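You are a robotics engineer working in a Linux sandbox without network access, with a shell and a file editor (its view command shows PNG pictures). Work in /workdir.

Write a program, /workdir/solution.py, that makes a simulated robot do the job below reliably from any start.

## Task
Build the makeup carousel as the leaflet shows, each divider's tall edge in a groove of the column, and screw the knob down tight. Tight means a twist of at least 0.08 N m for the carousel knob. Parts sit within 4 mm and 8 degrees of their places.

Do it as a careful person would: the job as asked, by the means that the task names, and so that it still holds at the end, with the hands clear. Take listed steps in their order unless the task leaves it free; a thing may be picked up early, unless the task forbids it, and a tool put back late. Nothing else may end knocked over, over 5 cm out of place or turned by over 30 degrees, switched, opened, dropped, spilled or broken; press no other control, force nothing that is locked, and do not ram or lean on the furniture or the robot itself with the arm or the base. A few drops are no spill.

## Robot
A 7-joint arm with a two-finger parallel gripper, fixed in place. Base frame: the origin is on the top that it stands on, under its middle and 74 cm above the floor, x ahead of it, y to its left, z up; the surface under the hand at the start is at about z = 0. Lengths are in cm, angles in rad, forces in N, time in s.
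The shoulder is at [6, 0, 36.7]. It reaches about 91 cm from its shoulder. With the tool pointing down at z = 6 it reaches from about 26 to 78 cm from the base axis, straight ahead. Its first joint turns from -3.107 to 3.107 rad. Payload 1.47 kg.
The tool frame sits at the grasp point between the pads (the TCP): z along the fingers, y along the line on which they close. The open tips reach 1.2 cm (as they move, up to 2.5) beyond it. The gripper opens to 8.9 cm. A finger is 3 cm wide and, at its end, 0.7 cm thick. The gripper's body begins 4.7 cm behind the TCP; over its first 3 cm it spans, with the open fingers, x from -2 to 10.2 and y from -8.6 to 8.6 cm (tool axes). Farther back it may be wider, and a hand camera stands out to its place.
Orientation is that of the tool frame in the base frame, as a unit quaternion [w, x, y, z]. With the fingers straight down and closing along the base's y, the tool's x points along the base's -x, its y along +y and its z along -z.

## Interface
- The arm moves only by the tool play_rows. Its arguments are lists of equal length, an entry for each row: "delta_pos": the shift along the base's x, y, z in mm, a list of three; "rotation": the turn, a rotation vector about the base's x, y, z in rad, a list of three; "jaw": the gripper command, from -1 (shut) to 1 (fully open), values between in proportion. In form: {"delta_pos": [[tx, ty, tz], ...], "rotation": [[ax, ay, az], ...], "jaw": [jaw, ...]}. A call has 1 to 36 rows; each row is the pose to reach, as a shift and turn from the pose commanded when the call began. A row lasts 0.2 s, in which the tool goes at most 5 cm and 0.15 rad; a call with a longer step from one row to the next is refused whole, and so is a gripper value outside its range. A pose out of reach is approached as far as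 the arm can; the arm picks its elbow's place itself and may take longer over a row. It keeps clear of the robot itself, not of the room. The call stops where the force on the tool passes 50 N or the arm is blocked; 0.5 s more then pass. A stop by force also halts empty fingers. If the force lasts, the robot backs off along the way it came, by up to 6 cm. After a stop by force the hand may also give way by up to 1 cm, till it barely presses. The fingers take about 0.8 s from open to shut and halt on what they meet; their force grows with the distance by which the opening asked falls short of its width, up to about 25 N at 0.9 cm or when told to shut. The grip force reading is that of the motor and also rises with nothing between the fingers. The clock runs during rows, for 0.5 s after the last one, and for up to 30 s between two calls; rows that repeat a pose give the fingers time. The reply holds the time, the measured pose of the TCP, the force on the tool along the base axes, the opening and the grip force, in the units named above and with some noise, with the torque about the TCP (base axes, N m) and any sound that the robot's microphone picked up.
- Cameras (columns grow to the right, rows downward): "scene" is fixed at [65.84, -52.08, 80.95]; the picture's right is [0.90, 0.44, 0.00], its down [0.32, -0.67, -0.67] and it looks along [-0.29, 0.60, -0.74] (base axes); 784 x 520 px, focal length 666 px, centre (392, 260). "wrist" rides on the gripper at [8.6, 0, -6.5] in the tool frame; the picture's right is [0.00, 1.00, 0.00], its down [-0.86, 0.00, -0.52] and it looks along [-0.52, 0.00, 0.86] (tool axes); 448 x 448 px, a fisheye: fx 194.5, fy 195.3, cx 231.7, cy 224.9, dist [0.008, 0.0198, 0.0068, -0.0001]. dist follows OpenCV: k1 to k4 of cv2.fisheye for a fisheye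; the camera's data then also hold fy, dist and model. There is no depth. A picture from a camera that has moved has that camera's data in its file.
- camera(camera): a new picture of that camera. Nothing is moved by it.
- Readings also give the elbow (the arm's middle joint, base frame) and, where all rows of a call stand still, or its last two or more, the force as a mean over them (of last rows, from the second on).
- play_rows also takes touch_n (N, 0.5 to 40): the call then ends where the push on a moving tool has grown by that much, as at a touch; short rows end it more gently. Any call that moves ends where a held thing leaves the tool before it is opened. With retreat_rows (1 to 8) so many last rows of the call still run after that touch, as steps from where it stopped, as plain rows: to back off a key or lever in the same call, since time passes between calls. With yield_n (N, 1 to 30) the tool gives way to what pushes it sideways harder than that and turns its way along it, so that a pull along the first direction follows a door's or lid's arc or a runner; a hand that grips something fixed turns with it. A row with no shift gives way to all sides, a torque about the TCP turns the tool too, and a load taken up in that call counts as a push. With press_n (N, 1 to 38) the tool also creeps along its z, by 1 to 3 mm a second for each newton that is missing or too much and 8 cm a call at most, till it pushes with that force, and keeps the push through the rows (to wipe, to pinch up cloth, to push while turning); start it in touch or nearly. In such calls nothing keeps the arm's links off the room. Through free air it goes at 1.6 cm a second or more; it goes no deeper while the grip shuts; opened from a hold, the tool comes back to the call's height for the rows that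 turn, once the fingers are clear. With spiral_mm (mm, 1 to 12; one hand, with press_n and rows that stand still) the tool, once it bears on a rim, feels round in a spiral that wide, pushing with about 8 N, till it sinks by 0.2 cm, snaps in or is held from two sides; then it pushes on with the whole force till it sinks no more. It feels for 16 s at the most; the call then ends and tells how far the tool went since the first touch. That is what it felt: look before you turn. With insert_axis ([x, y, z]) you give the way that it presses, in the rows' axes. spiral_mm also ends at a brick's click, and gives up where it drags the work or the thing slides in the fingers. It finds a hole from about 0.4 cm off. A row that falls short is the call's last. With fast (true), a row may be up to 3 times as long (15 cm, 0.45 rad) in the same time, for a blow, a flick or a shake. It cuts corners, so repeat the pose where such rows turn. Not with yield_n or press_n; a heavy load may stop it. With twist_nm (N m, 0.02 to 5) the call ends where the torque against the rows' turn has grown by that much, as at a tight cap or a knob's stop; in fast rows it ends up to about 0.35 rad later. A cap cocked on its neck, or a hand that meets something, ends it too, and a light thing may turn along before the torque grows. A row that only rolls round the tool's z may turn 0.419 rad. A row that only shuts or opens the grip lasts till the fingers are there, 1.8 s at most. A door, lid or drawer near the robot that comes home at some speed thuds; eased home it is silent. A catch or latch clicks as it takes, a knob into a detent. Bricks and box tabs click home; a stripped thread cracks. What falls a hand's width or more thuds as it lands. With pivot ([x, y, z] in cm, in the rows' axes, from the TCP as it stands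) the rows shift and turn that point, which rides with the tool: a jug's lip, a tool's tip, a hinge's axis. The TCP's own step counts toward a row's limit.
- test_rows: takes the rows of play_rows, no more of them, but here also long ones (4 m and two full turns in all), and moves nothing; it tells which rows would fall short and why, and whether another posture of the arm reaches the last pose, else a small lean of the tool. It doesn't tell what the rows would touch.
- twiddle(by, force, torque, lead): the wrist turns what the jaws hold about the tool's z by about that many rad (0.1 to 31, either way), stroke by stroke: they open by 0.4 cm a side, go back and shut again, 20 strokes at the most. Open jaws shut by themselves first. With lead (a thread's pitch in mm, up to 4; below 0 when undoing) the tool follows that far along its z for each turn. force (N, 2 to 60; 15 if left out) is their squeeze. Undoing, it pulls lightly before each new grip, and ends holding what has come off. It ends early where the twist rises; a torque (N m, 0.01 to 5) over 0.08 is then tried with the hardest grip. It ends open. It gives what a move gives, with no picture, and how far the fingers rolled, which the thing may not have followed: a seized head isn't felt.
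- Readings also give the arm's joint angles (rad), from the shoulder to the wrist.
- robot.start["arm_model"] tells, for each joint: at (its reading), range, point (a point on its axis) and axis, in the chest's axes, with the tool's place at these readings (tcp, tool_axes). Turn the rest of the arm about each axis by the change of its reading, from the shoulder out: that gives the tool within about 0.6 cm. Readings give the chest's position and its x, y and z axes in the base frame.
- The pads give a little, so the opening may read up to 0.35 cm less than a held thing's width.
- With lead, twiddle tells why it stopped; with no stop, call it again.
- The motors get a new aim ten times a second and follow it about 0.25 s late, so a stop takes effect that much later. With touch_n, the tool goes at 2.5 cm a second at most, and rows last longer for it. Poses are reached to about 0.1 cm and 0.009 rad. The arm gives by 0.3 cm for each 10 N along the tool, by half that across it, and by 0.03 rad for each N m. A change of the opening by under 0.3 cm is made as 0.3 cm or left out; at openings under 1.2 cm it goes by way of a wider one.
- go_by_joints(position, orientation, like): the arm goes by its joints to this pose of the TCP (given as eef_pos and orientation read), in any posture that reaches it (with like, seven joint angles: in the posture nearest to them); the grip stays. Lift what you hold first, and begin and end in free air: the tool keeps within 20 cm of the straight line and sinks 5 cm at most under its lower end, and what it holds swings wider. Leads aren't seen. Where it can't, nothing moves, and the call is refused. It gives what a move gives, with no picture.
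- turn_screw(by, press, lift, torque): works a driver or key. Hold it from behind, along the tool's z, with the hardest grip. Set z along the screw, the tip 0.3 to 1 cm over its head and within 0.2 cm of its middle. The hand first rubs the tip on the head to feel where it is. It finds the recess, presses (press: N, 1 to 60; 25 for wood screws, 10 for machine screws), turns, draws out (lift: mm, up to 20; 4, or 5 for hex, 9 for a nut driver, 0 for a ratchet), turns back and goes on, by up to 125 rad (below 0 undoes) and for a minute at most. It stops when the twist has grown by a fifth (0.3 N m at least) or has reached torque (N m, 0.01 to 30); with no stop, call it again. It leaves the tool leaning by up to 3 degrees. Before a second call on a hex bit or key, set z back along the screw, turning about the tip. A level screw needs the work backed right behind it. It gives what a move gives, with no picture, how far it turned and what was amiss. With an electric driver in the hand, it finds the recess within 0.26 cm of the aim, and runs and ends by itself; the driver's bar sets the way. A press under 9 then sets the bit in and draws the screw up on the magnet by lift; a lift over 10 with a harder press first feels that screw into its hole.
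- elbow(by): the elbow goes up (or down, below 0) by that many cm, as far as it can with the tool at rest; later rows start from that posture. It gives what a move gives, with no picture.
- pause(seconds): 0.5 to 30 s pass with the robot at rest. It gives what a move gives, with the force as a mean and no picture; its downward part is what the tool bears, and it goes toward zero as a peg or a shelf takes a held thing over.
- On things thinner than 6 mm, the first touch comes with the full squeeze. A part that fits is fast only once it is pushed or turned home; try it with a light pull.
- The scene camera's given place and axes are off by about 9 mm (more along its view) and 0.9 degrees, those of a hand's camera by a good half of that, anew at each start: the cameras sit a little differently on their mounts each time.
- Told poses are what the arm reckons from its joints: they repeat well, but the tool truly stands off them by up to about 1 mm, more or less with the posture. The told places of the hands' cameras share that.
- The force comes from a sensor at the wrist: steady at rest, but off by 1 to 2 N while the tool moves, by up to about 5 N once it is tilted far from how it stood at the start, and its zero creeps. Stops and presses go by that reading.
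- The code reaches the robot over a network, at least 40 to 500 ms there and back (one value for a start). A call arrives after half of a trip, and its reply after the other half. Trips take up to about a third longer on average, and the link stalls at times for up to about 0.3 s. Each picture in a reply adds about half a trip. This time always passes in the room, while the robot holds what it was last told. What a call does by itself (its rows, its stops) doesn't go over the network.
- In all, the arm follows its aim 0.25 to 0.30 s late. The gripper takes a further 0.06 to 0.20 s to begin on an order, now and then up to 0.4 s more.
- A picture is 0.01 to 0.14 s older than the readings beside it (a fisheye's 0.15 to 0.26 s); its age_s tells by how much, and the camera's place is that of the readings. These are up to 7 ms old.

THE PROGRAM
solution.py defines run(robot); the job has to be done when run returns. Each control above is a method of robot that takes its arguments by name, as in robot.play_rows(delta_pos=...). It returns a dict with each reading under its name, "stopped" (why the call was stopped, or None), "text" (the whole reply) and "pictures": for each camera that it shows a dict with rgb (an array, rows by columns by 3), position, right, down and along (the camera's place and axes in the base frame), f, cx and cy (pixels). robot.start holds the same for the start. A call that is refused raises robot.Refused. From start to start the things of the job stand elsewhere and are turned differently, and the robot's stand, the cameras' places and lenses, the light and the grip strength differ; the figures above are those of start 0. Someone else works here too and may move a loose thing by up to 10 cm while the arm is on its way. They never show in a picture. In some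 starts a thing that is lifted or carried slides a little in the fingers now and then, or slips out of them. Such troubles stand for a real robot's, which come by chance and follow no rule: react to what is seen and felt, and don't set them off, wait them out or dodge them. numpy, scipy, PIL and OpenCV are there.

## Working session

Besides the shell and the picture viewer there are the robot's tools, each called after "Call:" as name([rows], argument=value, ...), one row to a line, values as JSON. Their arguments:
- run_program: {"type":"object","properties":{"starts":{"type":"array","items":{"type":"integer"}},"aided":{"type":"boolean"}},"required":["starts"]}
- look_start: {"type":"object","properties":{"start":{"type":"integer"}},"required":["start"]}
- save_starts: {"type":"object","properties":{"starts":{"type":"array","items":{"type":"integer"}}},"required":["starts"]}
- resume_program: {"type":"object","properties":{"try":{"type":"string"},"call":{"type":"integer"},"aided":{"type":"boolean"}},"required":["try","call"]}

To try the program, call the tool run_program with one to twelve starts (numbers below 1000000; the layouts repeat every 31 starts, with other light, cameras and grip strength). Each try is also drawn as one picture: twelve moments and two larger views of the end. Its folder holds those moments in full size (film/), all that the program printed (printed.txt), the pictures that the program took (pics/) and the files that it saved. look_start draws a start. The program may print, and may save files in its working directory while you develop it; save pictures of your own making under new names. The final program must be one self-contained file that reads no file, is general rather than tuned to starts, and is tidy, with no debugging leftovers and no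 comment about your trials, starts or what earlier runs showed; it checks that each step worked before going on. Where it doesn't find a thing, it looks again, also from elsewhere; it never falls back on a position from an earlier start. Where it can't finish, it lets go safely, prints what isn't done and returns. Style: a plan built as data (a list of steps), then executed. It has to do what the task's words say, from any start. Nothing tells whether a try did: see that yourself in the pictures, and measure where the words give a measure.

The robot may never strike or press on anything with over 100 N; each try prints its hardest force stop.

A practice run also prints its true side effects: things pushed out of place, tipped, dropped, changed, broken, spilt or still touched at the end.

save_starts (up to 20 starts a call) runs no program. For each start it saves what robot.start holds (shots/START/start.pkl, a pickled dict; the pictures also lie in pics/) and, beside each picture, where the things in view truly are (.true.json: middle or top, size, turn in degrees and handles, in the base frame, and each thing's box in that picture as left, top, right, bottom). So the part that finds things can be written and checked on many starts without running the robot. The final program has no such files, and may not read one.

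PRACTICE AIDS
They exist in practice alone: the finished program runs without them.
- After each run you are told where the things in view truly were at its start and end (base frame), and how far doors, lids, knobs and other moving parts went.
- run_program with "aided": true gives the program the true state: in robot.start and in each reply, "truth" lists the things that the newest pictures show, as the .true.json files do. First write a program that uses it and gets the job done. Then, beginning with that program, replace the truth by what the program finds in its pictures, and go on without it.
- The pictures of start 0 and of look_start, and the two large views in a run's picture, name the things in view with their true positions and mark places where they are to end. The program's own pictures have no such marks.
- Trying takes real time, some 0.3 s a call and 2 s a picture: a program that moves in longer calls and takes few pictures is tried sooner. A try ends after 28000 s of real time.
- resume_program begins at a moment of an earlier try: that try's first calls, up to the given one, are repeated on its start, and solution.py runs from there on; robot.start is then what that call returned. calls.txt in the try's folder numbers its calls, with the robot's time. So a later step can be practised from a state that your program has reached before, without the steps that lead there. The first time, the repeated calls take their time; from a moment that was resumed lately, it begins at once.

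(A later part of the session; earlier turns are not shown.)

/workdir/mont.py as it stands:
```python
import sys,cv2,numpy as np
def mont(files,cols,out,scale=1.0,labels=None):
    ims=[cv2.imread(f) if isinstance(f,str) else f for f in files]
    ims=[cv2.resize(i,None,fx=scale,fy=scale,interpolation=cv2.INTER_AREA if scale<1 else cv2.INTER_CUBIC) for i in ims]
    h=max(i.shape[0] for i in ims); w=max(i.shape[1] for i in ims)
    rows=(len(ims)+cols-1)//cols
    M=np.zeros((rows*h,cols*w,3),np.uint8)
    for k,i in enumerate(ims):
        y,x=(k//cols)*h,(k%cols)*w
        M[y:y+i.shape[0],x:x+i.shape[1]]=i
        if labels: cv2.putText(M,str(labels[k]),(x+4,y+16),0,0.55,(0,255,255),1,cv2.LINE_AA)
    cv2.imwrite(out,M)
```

View /workdir/tmp/m1.png

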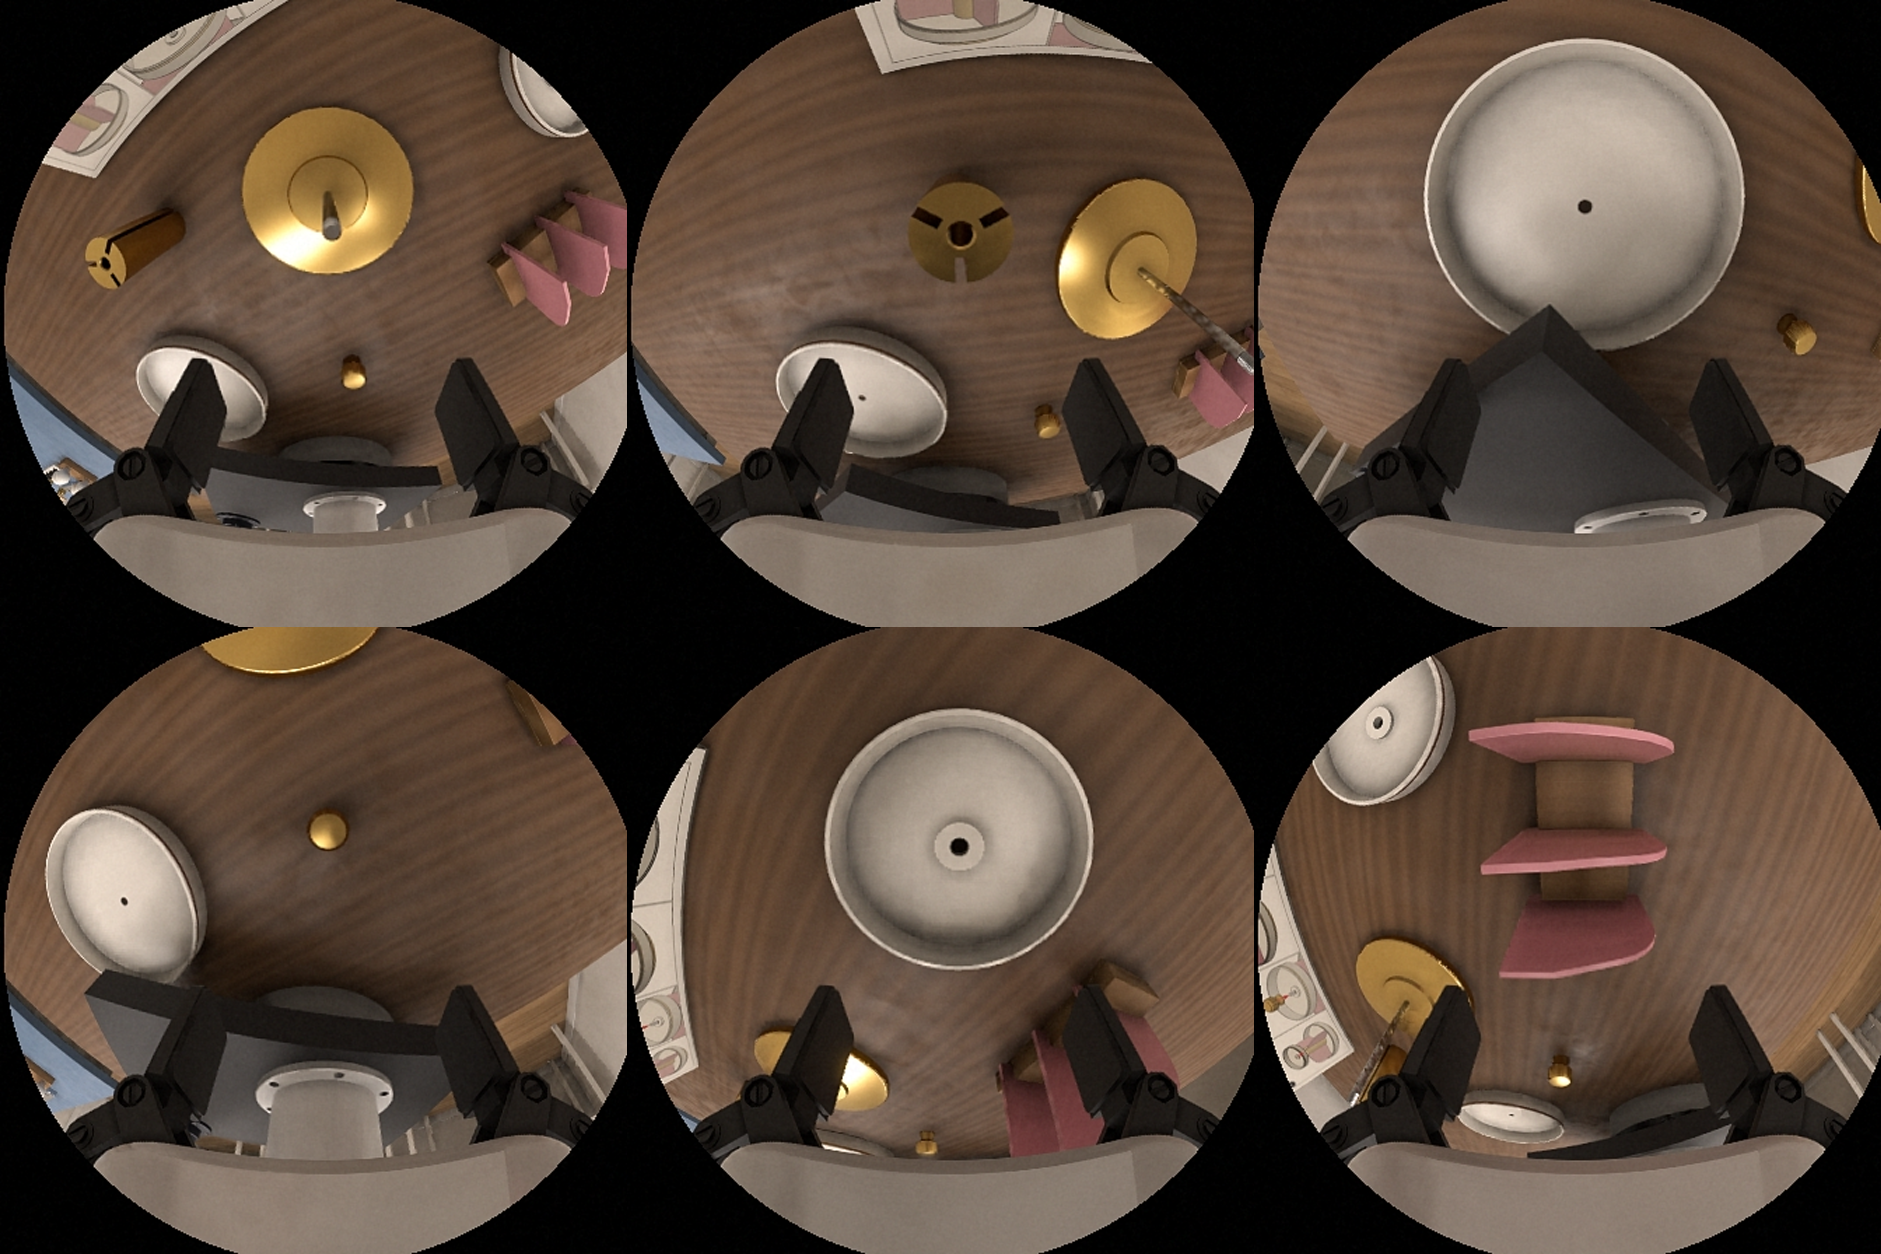

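```bash
cd /workdir
cat > dev.py <<'E'
import numpy as np, pickle, json, glob, cv2
from scipy.spatial.transform import Rotation as Rot
def q2R(q): return Rot.from_quat([q[1],q[2],q[3],q[0]]).as_matrix()
def R2q(R):
    q=Rot.from_matrix(R).as_quat(); return [float(q[3]),float(q[0]),float(q[1]),float(q[2])]
def down(psi,tilt=0,roll=0):
    x=np.array([np.cos(psi),np.sin(psi),0]); z=np.array([0,0,-1.]); R=np.c_[x,np.cross(z,x),z]
    return R@Rot.from_rotvec([0,tilt,0]).as_matrix()@Rot.from_rotvec([roll,0,0]).as_matrix()
def truth(r):
    T={}
    for t in r['truth']: T.setdefault(t['name'].replace('carousel ','').split()[0],[]).append(t)
    return T
class X:
    def __init__(s,robot):
        s.robot=robot; s.r=robot.start; s.log=[('start',robot.start)]
    @property
    def p(s): return np.array(s.r['eef_pos'])
    @property
    def R(s): return q2R(s.r['orientation'])
    def show(s,tag=''):
        r=s.r; print(tag,r['time_s'],r['eef_pos'],r['orientation'],'F',r['wrist_force'],'M',r['moment'],'w',r['width'],r['grasp_force'],r['stopped'] or '', [l for l in r['text'].split('\n') if l.split(':')[0] not in ('time_s','eef_pos','orientation','wrist_force','moment','width','grasp_force','joint angles','elbow','chest position','chest axes',"joints allow a turn about the tool's z of")] or '')
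    def call(s,name,**k):
        s.r=getattr(s.robot,name)(**k); s.log.append((name,s.r)); return s.r
    def go(s,p,R,**k):
        return s.call('go_by_joints',position=[float(v) for v in p],orientation=R2q(R),**k)
    jaw=1
    def rel(s,dp,rv=(0,0,0),step=3.,jaw=None,hold=0,**k):
        if jaw is not None: s.jaw=jaw
        dp=np.array(dp,float); rv=np.array(rv,float)
        n=max(1,int(np.ceil(max(np.linalg.norm(dp)/step,np.linalg.norm(rv)/.14))))
        f=[min(1,(i+1)/n) for i in range(n+hold)]
        return s.call('play_rows',delta_pos=[(dp*10*a).tolist() for a in f],rotation=[(rv*a).tolist() for a in f],jaw=[float(s.jaw)]*len(f),**k)
    def to(s,p,R=None,**k):
        R=s.R if R is None else R
        return s.rel(np.array(p)-s.p,Rot.from_matrix(R@s.R.T).as_rotvec(),**k)
    def pic(s,tag,cam='wrist'):
        s.r=s.robot.camera(camera=cam); s.log.append((tag,s.r)); return s.r
    def save(s): pickle.dump(s.log,open('log.pkl','wb'))
def load(run):
    return pickle.load(open(glob.glob(f'/workdir/runs/{int(run):03d}_*/log.pkl')[0],'rb'))
def pics(run,cam='wrist'):
    return [(t,r) for t,r in load(run) if cam in r.get('pictures',{})]
E
cat > solution.py <<'E'
import sys; sys.path.insert(0,'/workdir')
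from dev import *
CAM=np.array([8.6,0,-6.5])
def run(robot):
    x=X(robot); T=truth(robot.start)
    c={k:np.array(v[0]['centre']) for k,v in T.items()}
    def cam_at(pc,R): return np.array(pc)-R@CAM
    try:
        # calibration views of the small dish
        s=c['small']*[1,1,0]
        x.go([52,-5,30],down(0))
        for psi,z,off,tilt,roll in ((0,22,4,0,0),(0,15,2,0,0),(-1.2,22,4,0,0),(-1.2,24,-8,0,0),(1.2,22,4,0,0),(1.2,26,10,0,0),(2.2,22,4,0,0),(0,24,0,.4,0),(0,24,4,0,.3),(0,24,4,0,-.3)):
            R=down(psi,tilt,roll); p=cam_at(s+[0,0,z]+down(psi)[:,0]*off,R)
            x.to([x.p[0],x.p[1],max(x.p[2],18)]); x.to([p[0],p[1],max(p[2],18)],R); x.to(p,R,hold=2); x.pic('cal'); x.show()
        # fine positioning test
        tgt=np.array([55,-3,20.]); R=down(0)
        for i in range(4):
            x.to(tgt,R,hold=1); x.show('fine')
        for i in range(6):
            x.rel([.03,0,0],hold=1); x.show('step')
        for j in (.5,0,-.5,-.8,-1):
            x.rel([0,0,0],jaw=j,hold=1); x.pic('jaw'); x.show('jaw')
        x.pic('closed','scene')
        x.rel([0,0,0],jaw=1)
        # rod close-ups
        f=c['foot']*[1,1,0]
        for psi,dx,z in ((0,0,21.5),(0,3.5,21),(-1.2,3,21)):
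            R=down(psi); p=cam_at(f+[0,0,z]+R[:,0]*dx,R)
            x.to([x.p[0],x.p[1],19]); x.to([p[0],p[1],19],R); x.to(p,R,hold=2); x.pic('rod'); x.show()
        f=c['grooved']*[1,1,0]
        for psi,dx,z in ((0,0,17),(0,3,17.5)):
            R=down(psi); p=cam_at(f+[0,0,z]+R[:,0]*dx,R)
            x.to([x.p[0],x.p[1],19]); x.to([p[0],p[1],19],R); x.to(p,R,hold=2); x.pic('col'); x.show()
        # foot from the side
        f=c['foot']*[1,1,0]
        R=down(-1.0); p=cam_at(f+[0,0,12]+R[:,0]*20,R); p=np.array([56.,3,5.5]); R=down(-.6)
        x.to([x.p[0],x.p[1],19]); x.to([p[0],p[1],19],R); x.to(p+[0,0,3],R,hold=2); x.pic('side'); x.show()
        # knob and dividers from the side
        for p,R in (([30,-1,4],down(-1.2)),([33,-4.5,3],down(-.6)),([28.5,1,3.5],down(-1.2))):
            x.to([x.p[0],x.p[1],19]); x.to([p[0],p[1],19],R); x.to(p,R,hold=2); x.pic('side'); x.show()
        for p,R in (([38,-7,6],down(np.radians(144))),([56,-20,6],down(np.radians(-36))),([54,-18.6,13],down(np.radians(-36)))):
            x.to([x.p[0],x.p[1],19]); x.go([p[0],p[1],19],R); x.to(p,R,hold=2); x.pic('div'); x.show()
        x.to([x.p[0],x.p[1],25])
    finally: x.save()
E
```

```text
(no output)
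```

Call:
run_program(starts=[0], aided=true)

```text
start 0: the program crashed; ended at 9 s after 5 calls; force stops 0; side effects: none; picture: runs/004_start0/film.png
truly, at the start (base frame, cm): carousel foot middle [45.3, 10.9, 7.1], turned -115.0 degrees; large carousel dish middle [17.2, 23.2, 1.4], turned 115.0 degrees; grooved column middle [39.9, 26.1, 5.0], turned 6.0 degrees; carousel divider middle [43.2, -11.0, 5.4], turned -126.0 degrees; carousel divider middle [47.3, -13.9, 5.4], turned -126.0 degrees; carousel divider middle [51.4, -16.8, 5.4], turned -126.0 degrees; small carousel dish middle [64.1, -7.4, 1.2], turned 73.0 degrees; carousel knob middle [26.9, 4.0, 1.7], turned -142.0 degrees; slotted block middle [47.3, -13.9, 1.1], turned -36.0 degrees
truly, at the end (base frame, cm): carousel foot middle [45.3, 10.9, 7.1], turned -115.0 degrees; large carousel dish middle [17.2, 23.2, 1.4], turned 115.0 degrees; grooved column middle [39.9, 26.1, 5.0], turned 6.0 degrees; carousel divider middle [43.2, -11.0, 5.4], turned -126.0 degrees; carousel divider middle [47.3, -13.9, 5.4], turned -126.0 degrees; carousel divider middle [51.4, -16.8, 5.4], turned -126.0 degrees; small carousel dish middle [64.1, -7.4, 1.2], turned 73.0 degrees; carousel knob middle [26.9, 4.0, 1.7], turned -142.0 degrees; slotted block middle [47.3, -13.9, 1.1], turned -36.0 degrees; leaflet middle [66.3, 27.0, 13.3], turned -46.0 degrees
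Traceback (most recent call last):
  File "solution.py", line 14, in run
    x.to([x.p[0],x.p[1],max(x.p[2],18)]); x.to([p[0],p[1],max(p[2],18)],R); x.to(p,R,hold=2); x.pic('cal'); x.show()
                                                                                                            ~~~~~~^^
  File "/workdir/dev.py", line 21, in show
    r=s.r; print(tag,r['time_s'],r['eef_pos'],r['orientation'],'F',r['wrist_force'],'M',r['moment'],'w',r['width'],r['grasp_force'],r['stopped'] or '', [l for l in r['text'].split('\n') if l.split(':')[0] not in ('time_s','eef_pos','orientation','wrist_force','moment','width','grasp_force','joint angles','elbow','chest position','chest axes',"joints allow a turn about the tool's z of")] or '')
                     ~^^^^^^^^^^
KeyError: 'time_s'
```

```bash
cd /workdir; python3 - <<'E'
import re
s=open('dev.py').read()
s=s.replace("s.r=s.robot.camera(camera=cam); s.log.append((tag,s.r)); return s.r","r=s.robot.camera(camera=cam); r['last']={k:v for k,v in s.r.items() if k!='pictures'}; s.log.append((tag,r)); return r")
open('dev.py','w').write(s)
from dev import *
L=load(4); print({k:v for k,v in L[-1][1].items() if k!='pictures'}.keys(), L[-1][1]['text'])
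P=[];A=[];Z=[]
for i in range(40):
    d=pickle.load(open(f'shots/{i}/start.pkl','rb')); w=d['pictures']['wrist']; m=d['arm_model']
    R=q2R(d['orientation']); P.append(R.T@(w['position']-d['eef_pos'])); A.append(R.T@np.c_[w['right'],w['down'],w['along']])
    t=json.load(open(f'shots/{i}/pics/000_scene.true.json'))['things']; Z+=[x['foot_top_z'][0] for x in t if 'divider' not in x['name']]
print(np.mean(P,0),np.std(P,0)); print(np.mean(A,0),np.std(A,0)); print(set(Z))
print([x for x in json.load(open(f'shots/2/pics/000_scene.true.json'))['things'] if x['name']=='leaflet'])
E
```

```text
dict_keys(['stopped', 'text', 'taken', 'truth']) taken
[ 8.67111605 -0.08223991 -6.42134393] [0.02662584 0.01417253 0.01878617]
[[-1.00445335e-04 -8.56015318e-01 -5.16964525e-01]
 [ 1.00000176e+00 -9.33280820e-05 -4.53650652e-05]
 [ 2.74078809e-06 -5.16962610e-01  8.56020186e-01]] [[1.17934973e-03 5.94232067e-04 9.97194317e-04]
 [5.54185726e-06 1.13127894e-03 9.80906385e-04]
 [9.25882665e-04 9.97423255e-04 5.88498014e-04]]
{0.0}
[{'name': 'leaflet', 'centre': [59.4, 32.7, 13.3], 'size': [42.0, 19.3, 26.5], 'yaw': -45.0, 'tilt': 0, 'foot_top_z': [0.0, 26.5], 'box': [366, 0, 620, 212]}]
```

Call:
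run_program(starts=[0], aided=true)

```text
start 0: the program ran to its end; ended at 179 s after 112 calls; force stops 0; side effects: none; picture: runs/005_start0/film.png
truly, at the start (base frame, cm): carousel foot middle [45.3, 10.9, 7.1], turned -115.0 degrees; large carousel dish middle [17.2, 23.2, 1.4], turned 115.0 degrees; grooved column middle [39.9, 26.1, 5.0], turned 6.0 degrees; carousel divider middle [43.2, -11.0, 5.4], turned -126.0 degrees; carousel divider middle [47.3, -13.9, 5.4], turned -126.0 degrees; carousel divider middle [51.4, -16.8, 5.4], turned -126.0 degrees; small carousel dish middle [64.1, -7.4, 1.2], turned 73.0 degrees; carousel knob middle [26.9, 4.0, 1.7], turned -142.0 degrees; slotted block middle [47.3, -13.9, 1.1], turned -36.0 degrees
truly, at the end (base frame, cm): carousel foot middle [45.3, 10.9, 7.1], turned -115.0 degrees; large carousel dish middle [17.2, 23.2, 1.4], turned 115.0 degrees; carousel divider middle [43.2, -11.0, 5.4], turned -126.0 degrees; carousel divider middle [47.3, -13.9, 5.4], turned -126.0 degrees; carousel divider middle [51.4, -16.8, 5.4], turned -126.0 degrees; small carousel dish middle [64.1, -7.4, 1.2], turned 73.0 degrees; carousel knob middle [26.9, 4.0, 1.7], turned -142.0 degrees; slotted block middle [47.3, -13.9, 1.1], turned -36.0 degrees
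.17, -3.03, 20.05] [-0.002, 1.0, -0.001, -0.004] F [-0.7, -0.3, 0.2] M [0.04, -0.11, 0.0] w 6.68 0.1  ['mean force: [-0.71, -0.24, 0.16]']
jaw 82.5 [55.17, -3.03, 20.05] [-0.002, 1.0, -0.001, -0.004] F [-0.7, -0.2, 0.1] M [0.03, -0.12, 0.0] w 4.48 0.0  ['mean force: [-0.74, -0.25, 0.11]']
jaw 84.9 [55.17, -3.03, 20.05] [-0.002, 1.0, -0.001, -0.004] F [-0.7, -0.4, 0.1] M [0.06, -0.11, 0.0] w 2.2 0.1  ['mean force: [-0.73, -0.28, 0.12]']
jaw 87.0 [55.17, -3.03, 20.04] [-0.002, 1.0, -0.001, -0.004] F [-0.7, -0.3, 0.2] M [0.05, -0.1, -0.01] w 0.8 0.0  ['mean force: [-0.75, -0.28, 0.14]']
jaw 89.4 [55.17, -3.03, 20.04] [-0.002, 1.0, -0.001, -0.004] F [-0.8, -0.2, 0.1] M [0.03, -0.11, 0.0] w 0.0 20.0  ['mean force: [-0.74, -0.29, 0.12]']
 98.2 [36.7, 10.84, 14.99] [-0.001, 1.0, 0.0, 0.001] F [-0.3, -0.2, -0.1] M [0.02, -0.05, 0.0] w 8.88 0.1  ['mean force: [-0.18, -0.16, -0.16]']
 103.3 [40.24, 10.96, 14.49] [0.004, 1.0, 0.0, -0.002] F [-0.4, -0.6, 0.1] M [0.09, -0.06, 0.0] w 8.88 0.0  ['mean force: [-0.08, -0.45, -0.01]']
 109.7 [43.33, 16.1, 14.53] [0.0, 0.827, -0.563, 0.0] F [-0.5, -0.1, 0.0] M [0.01, -0.08, -0.01] w 8.88 0.1  ['mean force: [-0.23, -0.18, -0.28]']
 116.4 [31.3, 26.11, 10.54] [0.0, 1.0, -0.001, -0.003] F [-0.9, -0.5, 0.1] M [0.08, -0.14, 0.0] w 8.88 0.1  ['mean force: [-0.52, -0.3, -0.34]']
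 122.1 [34.24, 26.14, 10.97] [0.004, 1.0, 0.0, 0.001] F [-0.5, -0.3, 0.2] M [0.05, -0.08, 0.0] w 8.88 0.0  ['mean force: [-0.24, -0.16, -0.26]']
 129.5 [55.94, 3.05, 8.44] [0.002, 0.956, -0.295, 0.004] F [-0.4, -0.5, 0.2] M [0.06, -0.06, 0.0] w 8.88 0.1  ['mean force: [-0.17, -0.37, -0.09]']
 137.3 [30.03, -1.03, 4.02] [0.0, 0.826, -0.563, -0.003] F [-0.6, -0.1, -0.1] M [0.01, -0.1, 0.0] w 8.88 0.0  ['mean force: [-0.2, -0.17, -0.26]']
 144.6 [32.97, -4.42, 3.01] [0.0, 0.956, -0.294, 0.002] F [-0.5, -0.2, 0.5] M [0.03, -0.08, 0.0] w 8.88 0.0  ['mean force: [-0.11, -0.21, 0.19]']
 151.7 [28.49, 1.06, 3.53] [-0.002, 0.825, -0.565, -0.001] F [-0.2, -0.2, 0.3] M [0.02, -0.02, -0.01] w 8.88 0.0  ['mean force: [0.02, -0.3, 0.08]']
 162.0 [37.98, -7.02, 5.96] [-0.001, 0.307, 0.952, -0.001] F [-0.5, 0.1, 0.6] M [-0.02, -0.09, 0.0] w 8.88 0.1  ['mean force: [-0.35, 0.12, 0.0]']
 171.1 [55.97, -20.06, 6.0] [0.0, 0.951, -0.309, -0.001] F [-0.5, 0.0, 0.2] M [0.01, -0.08, 0.0] w 8.88 0.2  ['mean force: [-0.21, -0.34, 0.08]']
 176.6 [54.03, -18.64, 13.04] [0.0, 0.951, -0.309, 0.001] F [-0.2, -0.2, 0.2] M [0.04, -0.02, 0.0] w 8.88 0.1  ['mean force: [0.01, -0.33, 0.04]']
```

```bash
cd /workdir; sed -n 1,21p runs/005_start0/printed.txt | cut -c1-130; python3 - <<'E'
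from dev import *
from mont import *
P=pics(5); print([t for t,r in P]); print(P[1][1]['taken'])
im=lambda r:r['pictures']['wrist']['rgb'][:,:,::-1].copy()
s=[im(r) for t,r in P if t in('rod','col')]
mont([i[40:260,120:340] for i in s]+[im([r for t,r in P if t=='jaw'][-1])[200:420,120:340]],3,'tmp/m1.png',2.8)
mont([im(r) for t,r in P if t in('side','div')][:7]+[im([r for t,r in P if t=='jaw'][1])],4,'tmp/m2.png',1.1)
E
```

```text
 8.1 [59.43, -7.43, 15.58] [-0.001, 1.0, 0.001, -0.003] F [0.0, -0.3, 0.5] M [0.05, 0.0, 0.0] w 8.88 0.2  ['mean force: [0.01, -0.
 13.2 [57.47, -7.35, 8.57] [0.001, 1.0, 0.0, 0.001] F [-0.1, -0.1, 0.1] M [0.02, -0.01, -0.01] w 8.88 0.0  ['mean force: [-0.05, -
 19.8 [62.42, -3.06, 15.46] [-0.001, 0.824, -0.567, 0.0] F [-0.1, -0.1, 0.1] M [0.02, -0.02, 0.0] w 8.88 0.0  ['mean force: [-0.06
 25.2 [58.11, 8.04, 17.41] [-0.001, 0.826, -0.564, 0.001] F [-0.4, 0.0, 0.2] M [0.01, -0.06, -0.01] w 8.88 0.1  ['mean force: [-0.
 33.2 [62.38, -11.66, 15.45] [-0.001, 0.825, 0.565, 0.0] F [0.1, -0.3, 0.3] M [0.06, 0.02, 0.0] w 8.88 0.0  ['mean force: [0.21, -
 38.2 [64.69, -6.06, 19.45] [-0.001, 0.825, 0.566, -0.001] F [-0.3, 0.1, 0.7] M [-0.01, -0.04, 0.0] w 8.88 0.0  ['mean force: [-0.
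 44.1 [66.75, -11.14, 15.53] [0.002, 0.455, 0.891, 0.0] F [-0.1, -0.6, 0.3] M [0.1, -0.01, 0.0] w 8.88 0.0  ['mean force: [-0.06, 
 53.3 [58.75, -7.35, 14.7] [0.0, 0.98, 0.0, 0.2] F [-0.1, -0.1, 0.2] M [0.0, 0.01, 0.01] w 8.88 0.1  ['mean force: [-0.12, -0.14, 
 58.5 [59.51, -5.51, 17.79] [-0.151, 0.988, 0.0, 0.002] F [-0.6, -0.4, 0.2] M [0.05, -0.09, -0.05] w 8.88 0.0  ['mean force: [-0.6
 63.9 [59.49, -9.27, 17.84] [0.148, 0.989, -0.002, -0.001] F [-0.3, -0.3, 0.8] M [0.08, -0.04, 0.01] w 8.88 0.0  ['mean force: [-0
fine 66.3 [54.97, -3.0, 19.96] [0.002, 1.0, -0.001, -0.002] F [-0.7, 0.0, 0.3] M [0.0, -0.1, 0.01] w 8.88 0.2  
fine 67.7 [55.01, -3.01, 20.05] [0.0, 1.0, -0.001, 0.002] F [-0.9, 0.3, 0.3] M [-0.05, -0.13, -0.01] w 8.88 0.1  
fine 69.0 [55.01, -3.01, 19.92] [0.0, 1.0, 0.004, 0.002] F [-0.6, -0.2, 0.2] M [0.03, -0.09, 0.0] w 8.88 0.0  
fine 70.3 [55.02, -3.0, 20.06] [-0.002, 1.0, -0.001, -0.004] F [-0.5, -0.2, 0.0] M [0.02, -0.07, -0.01] w 8.88 0.1  
step 71.7 [55.02, -3.0, 20.06] [-0.002, 1.0, -0.001, -0.004] F [-0.6, -0.2, 0.0] M [0.02, -0.1, -0.01] w 8.88 0.2  
step 73.0 [55.02, -3.0, 20.06] [-0.002, 1.0, -0.001, -0.004] F [-0.5, -0.1, 0.1] M [0.01, -0.09, -0.01] w 8.88 0.0  
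step 74.3 [55.02, -3.0, 20.06] [-0.002, 1.0, -0.001, -0.004] F [-0.5, -0.1, 0.0] M [0.01, -0.07, 0.0] w 8.88 0.0  
step 75.7 [55.1, -2.96, 20.04] [-0.002, 1.0, -0.001, -0.004] F [-0.5, -0.2, 0.3] M [0.03, -0.08, 0.0] w 8.88 0.0  
step 77.0 [55.09, -2.96, 20.04] [-0.002, 1.0, -0.001, -0.004] F [-0.5, -0.3, 0.3] M [0.04, -0.09, 0.0] w 8.88 0.0  
step 78.4 [55.09, -2.96, 20.04] [-0.002, 1.0, -0.001, -0.004] F [-0.5, -0.2, 0.3] M [0.03, -0.07, -0.01] w 8.88 0.0  
jaw 80.1 [55.17, -3.03, 20.05] [-0.002, 1.0, -0.001, -0.004] F [-0.7, -0.3, 0.2] M [0.04, -0.11, 0.0] w 6.68 0.1  ['mean force: [-
['start', 'cal', 'cal', 'cal', 'cal', 'cal', 'cal', 'cal', 'cal', 'cal', 'cal', 'jaw', 'jaw', 'jaw', 'jaw', 'jaw', 'rod', 'rod', 'rod', 'col', 'col', 'side', 'side', 'side', 'side', 'div', 'div', 'div']
```

View /workdir/tmp/m1.png

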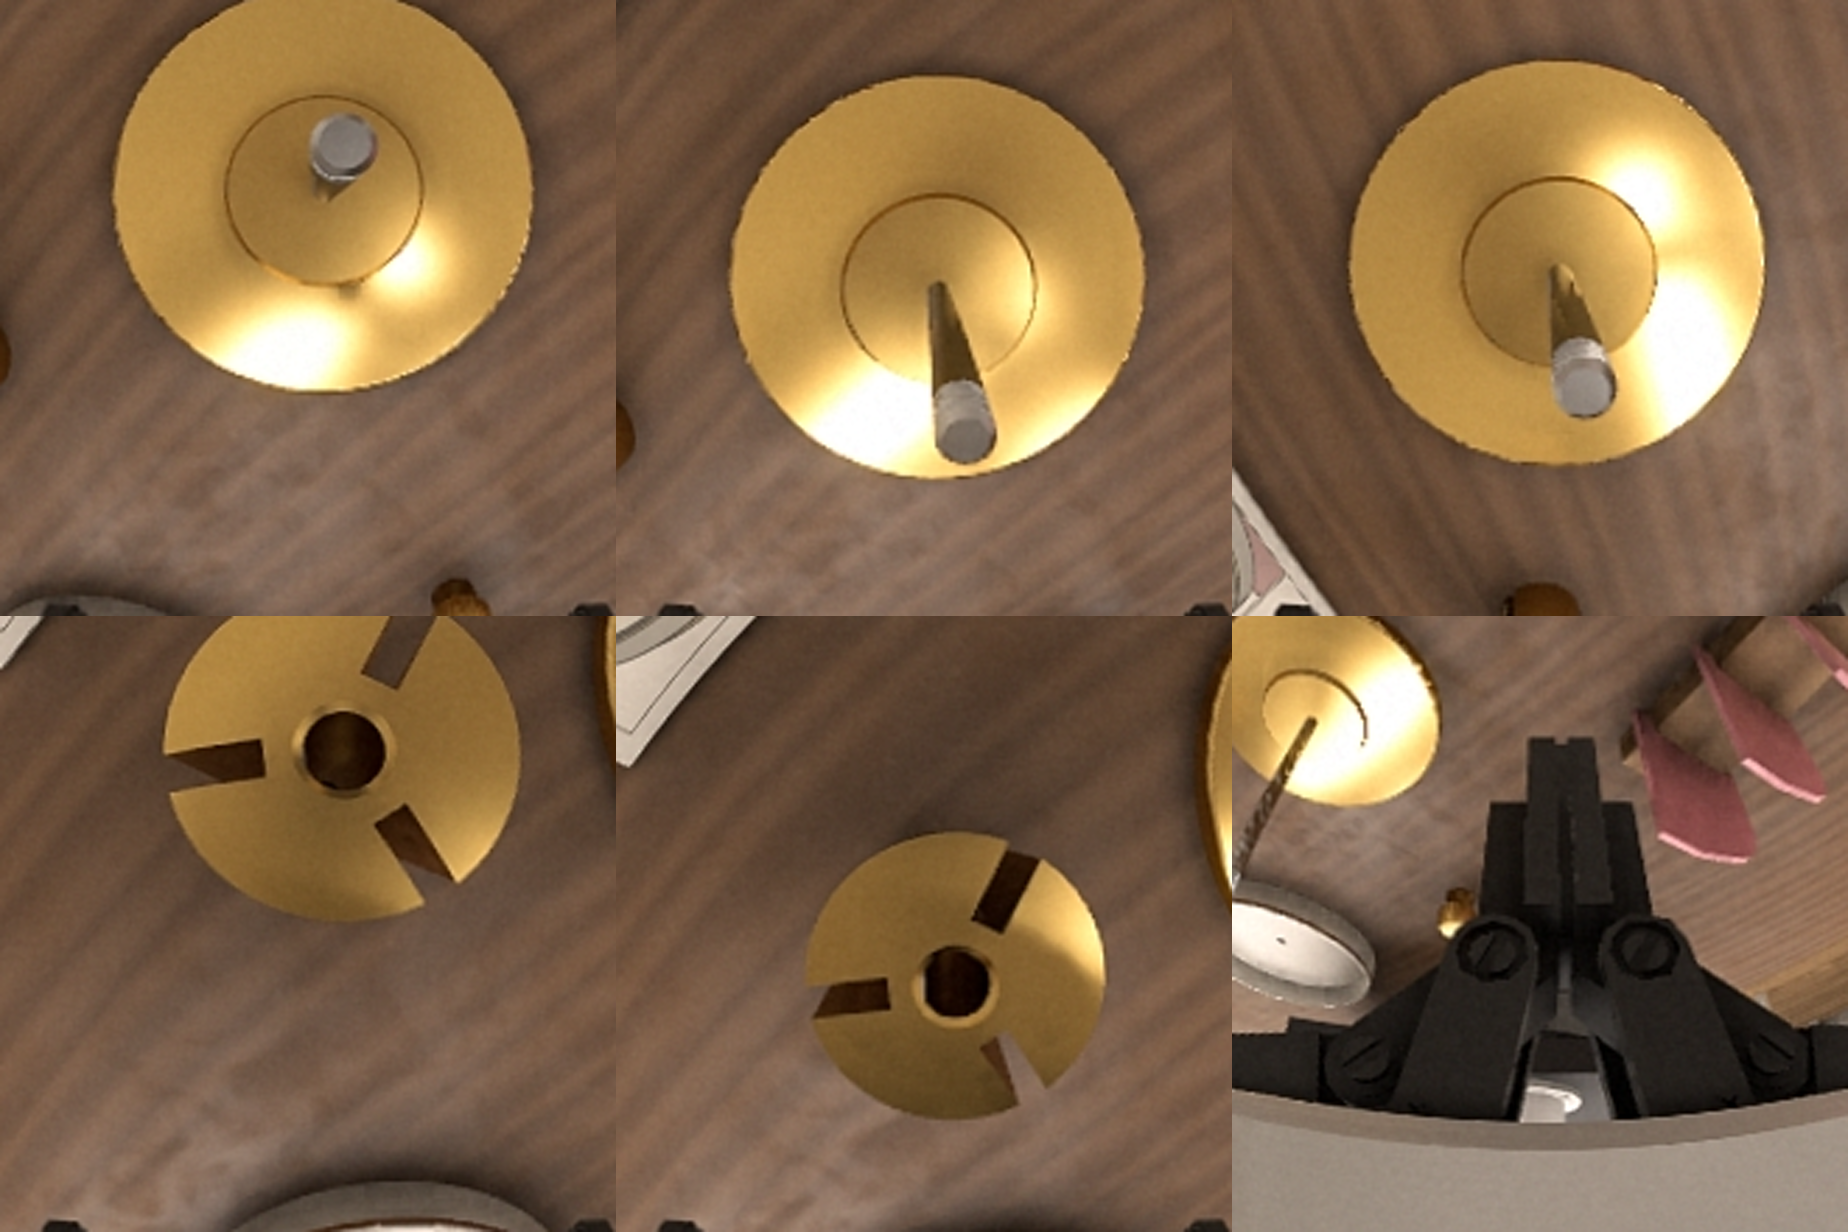

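View /workdir/tmp/m2.png

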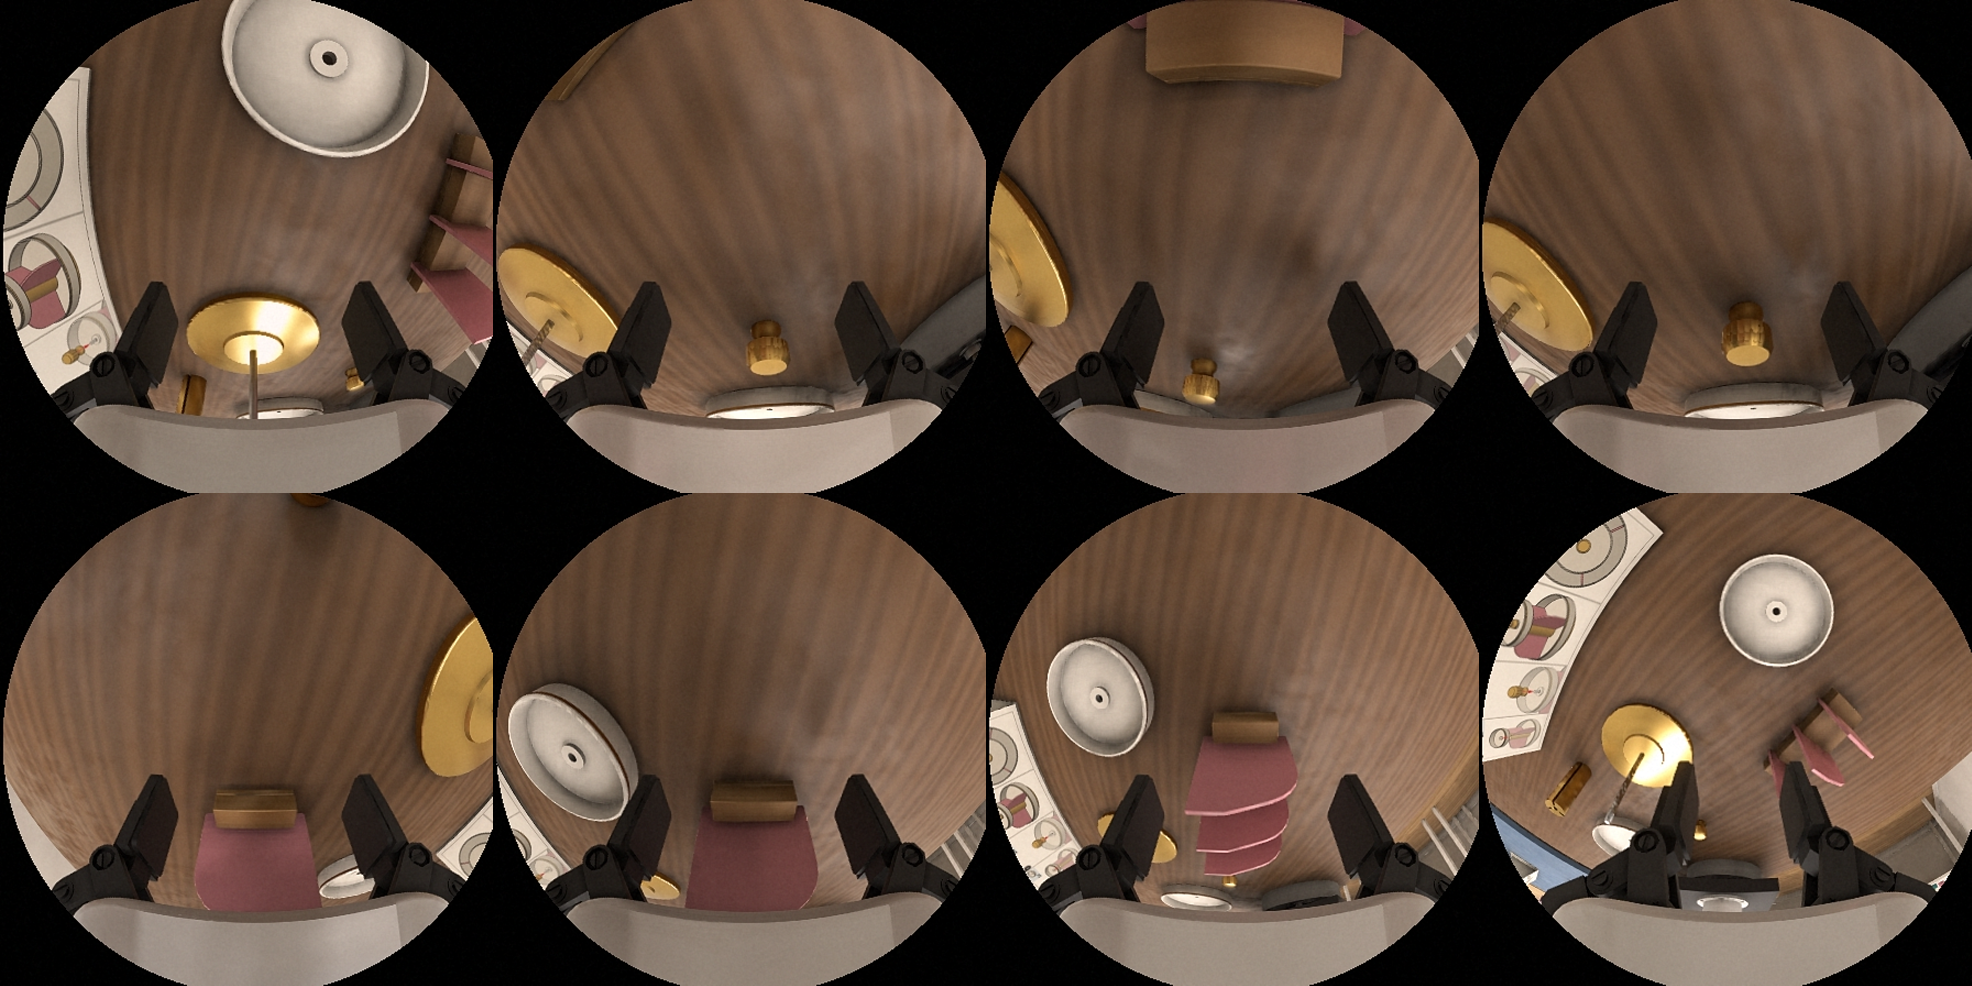

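```bash
cd /workdir; cat > solution.py <<'E'
import sys; sys.path.insert(0,'/workdir')
from dev import *
def run(robot):
    x=X(robot)
    try:
        p0=np.array([50,-3,25.]); R0=down(0)
        x.go(p0,R0)
        cmd=np.zeros(6); out=[]
        def do(tag,d,**k):
            d=np.array(d,float); cmd[:]+=d
            x.rel(d[:3],d[3:],**k)
            out.append((tag,cmd.copy(),np.r_[x.p-p0,Rot.from_matrix(x.R@R0.T).as_rotvec()],x.r['joint angles']))
        for i in range(3): do('zero',[0]*6,hold=1)
        for i in range(30): do('x.1',[.01,0,0,0,0,0])
        for i in range(20): do('x-.1',[-.01,0,0,0,0,0])
        for i in range(16): do('y2',[0,.2*(-1)**i,0,0,0,0])
        for i in range(12): do('z5',[0,0,.5*(-1)**i,0,0,0],hold=1)
        for i in range(12): do('z-2',[0,0,-.2,0,0,0])
        for i in range(20): do('rx',[0,0,0,.001,0,0])
        for i in range(12): do('rz',[0,0,0,0,0,.03*(-1)**i])
        for i in range(10): do('big',[3*(-1)**i,0,0,0,0,0])
        for i in range(8): do('touch',[0,0,-.5,0,0,0],touch_n=2)
        for i in range(8): do('press',[0,0,0,0,0,0],press_n=2,hold=1)
        pickle.dump(out,open('out.pkl','wb'))
    finally: x.save()
E
```

```text
(no output)
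```

Call:
run_program(starts=[0])

```text
start 0: the program ran to its end; ended at 182 s after 152 calls; force stops 0; side effects: none; picture: runs/006_start0/film.png
truly, at the start (base frame, cm): carousel foot middle [45.3, 10.9, 7.1], turned -115.0 degrees; large carousel dish middle [17.2, 23.2, 1.4], turned 115.0 degrees; grooved column middle [39.9, 26.1, 5.0], turned 6.0 degrees; carousel divider middle [43.2, -11.0, 5.4], turned -126.0 degrees; carousel divider middle [47.3, -13.9, 5.4], turned -126.0 degrees; carousel divider middle [51.4, -16.8, 5.4], turned -126.0 degrees; small carousel dish middle [64.1, -7.4, 1.2], turned 73.0 degrees; carousel knob middle [26.9, 4.0, 1.7], turned -142.0 degrees; slotted block middle [47.3, -13.9, 1.1], turned -36.0 degrees
truly, at the end (base frame, cm): carousel foot middle [45.3, 10.9, 7.1], turned -115.0 degrees; large carousel dish middle [17.2, 23.2, 1.4], turned 115.0 degrees; grooved column middle [39.9, 26.1, 5.0], turned 6.0 degrees; carousel divider middle [43.2, -11.0, 5.4], turned -126.0 degrees; carousel divider middle [47.3, -13.9, 5.4], turned -126.0 degrees; carousel divider middle [51.4, -16.8, 5.4], turned -126.0 degrees; small carousel dish middle [64.1, -7.4, 1.2], turned 73.0 degrees; carousel knob middle [26.9, 4.0, 1.7], turned -142.0 degrees; slotted block middle [47.3, -13.9, 1.1], turned -36.0 degrees; leaflet middle [66.3, 27.0, 13.3], turned -46.0 degrees
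```

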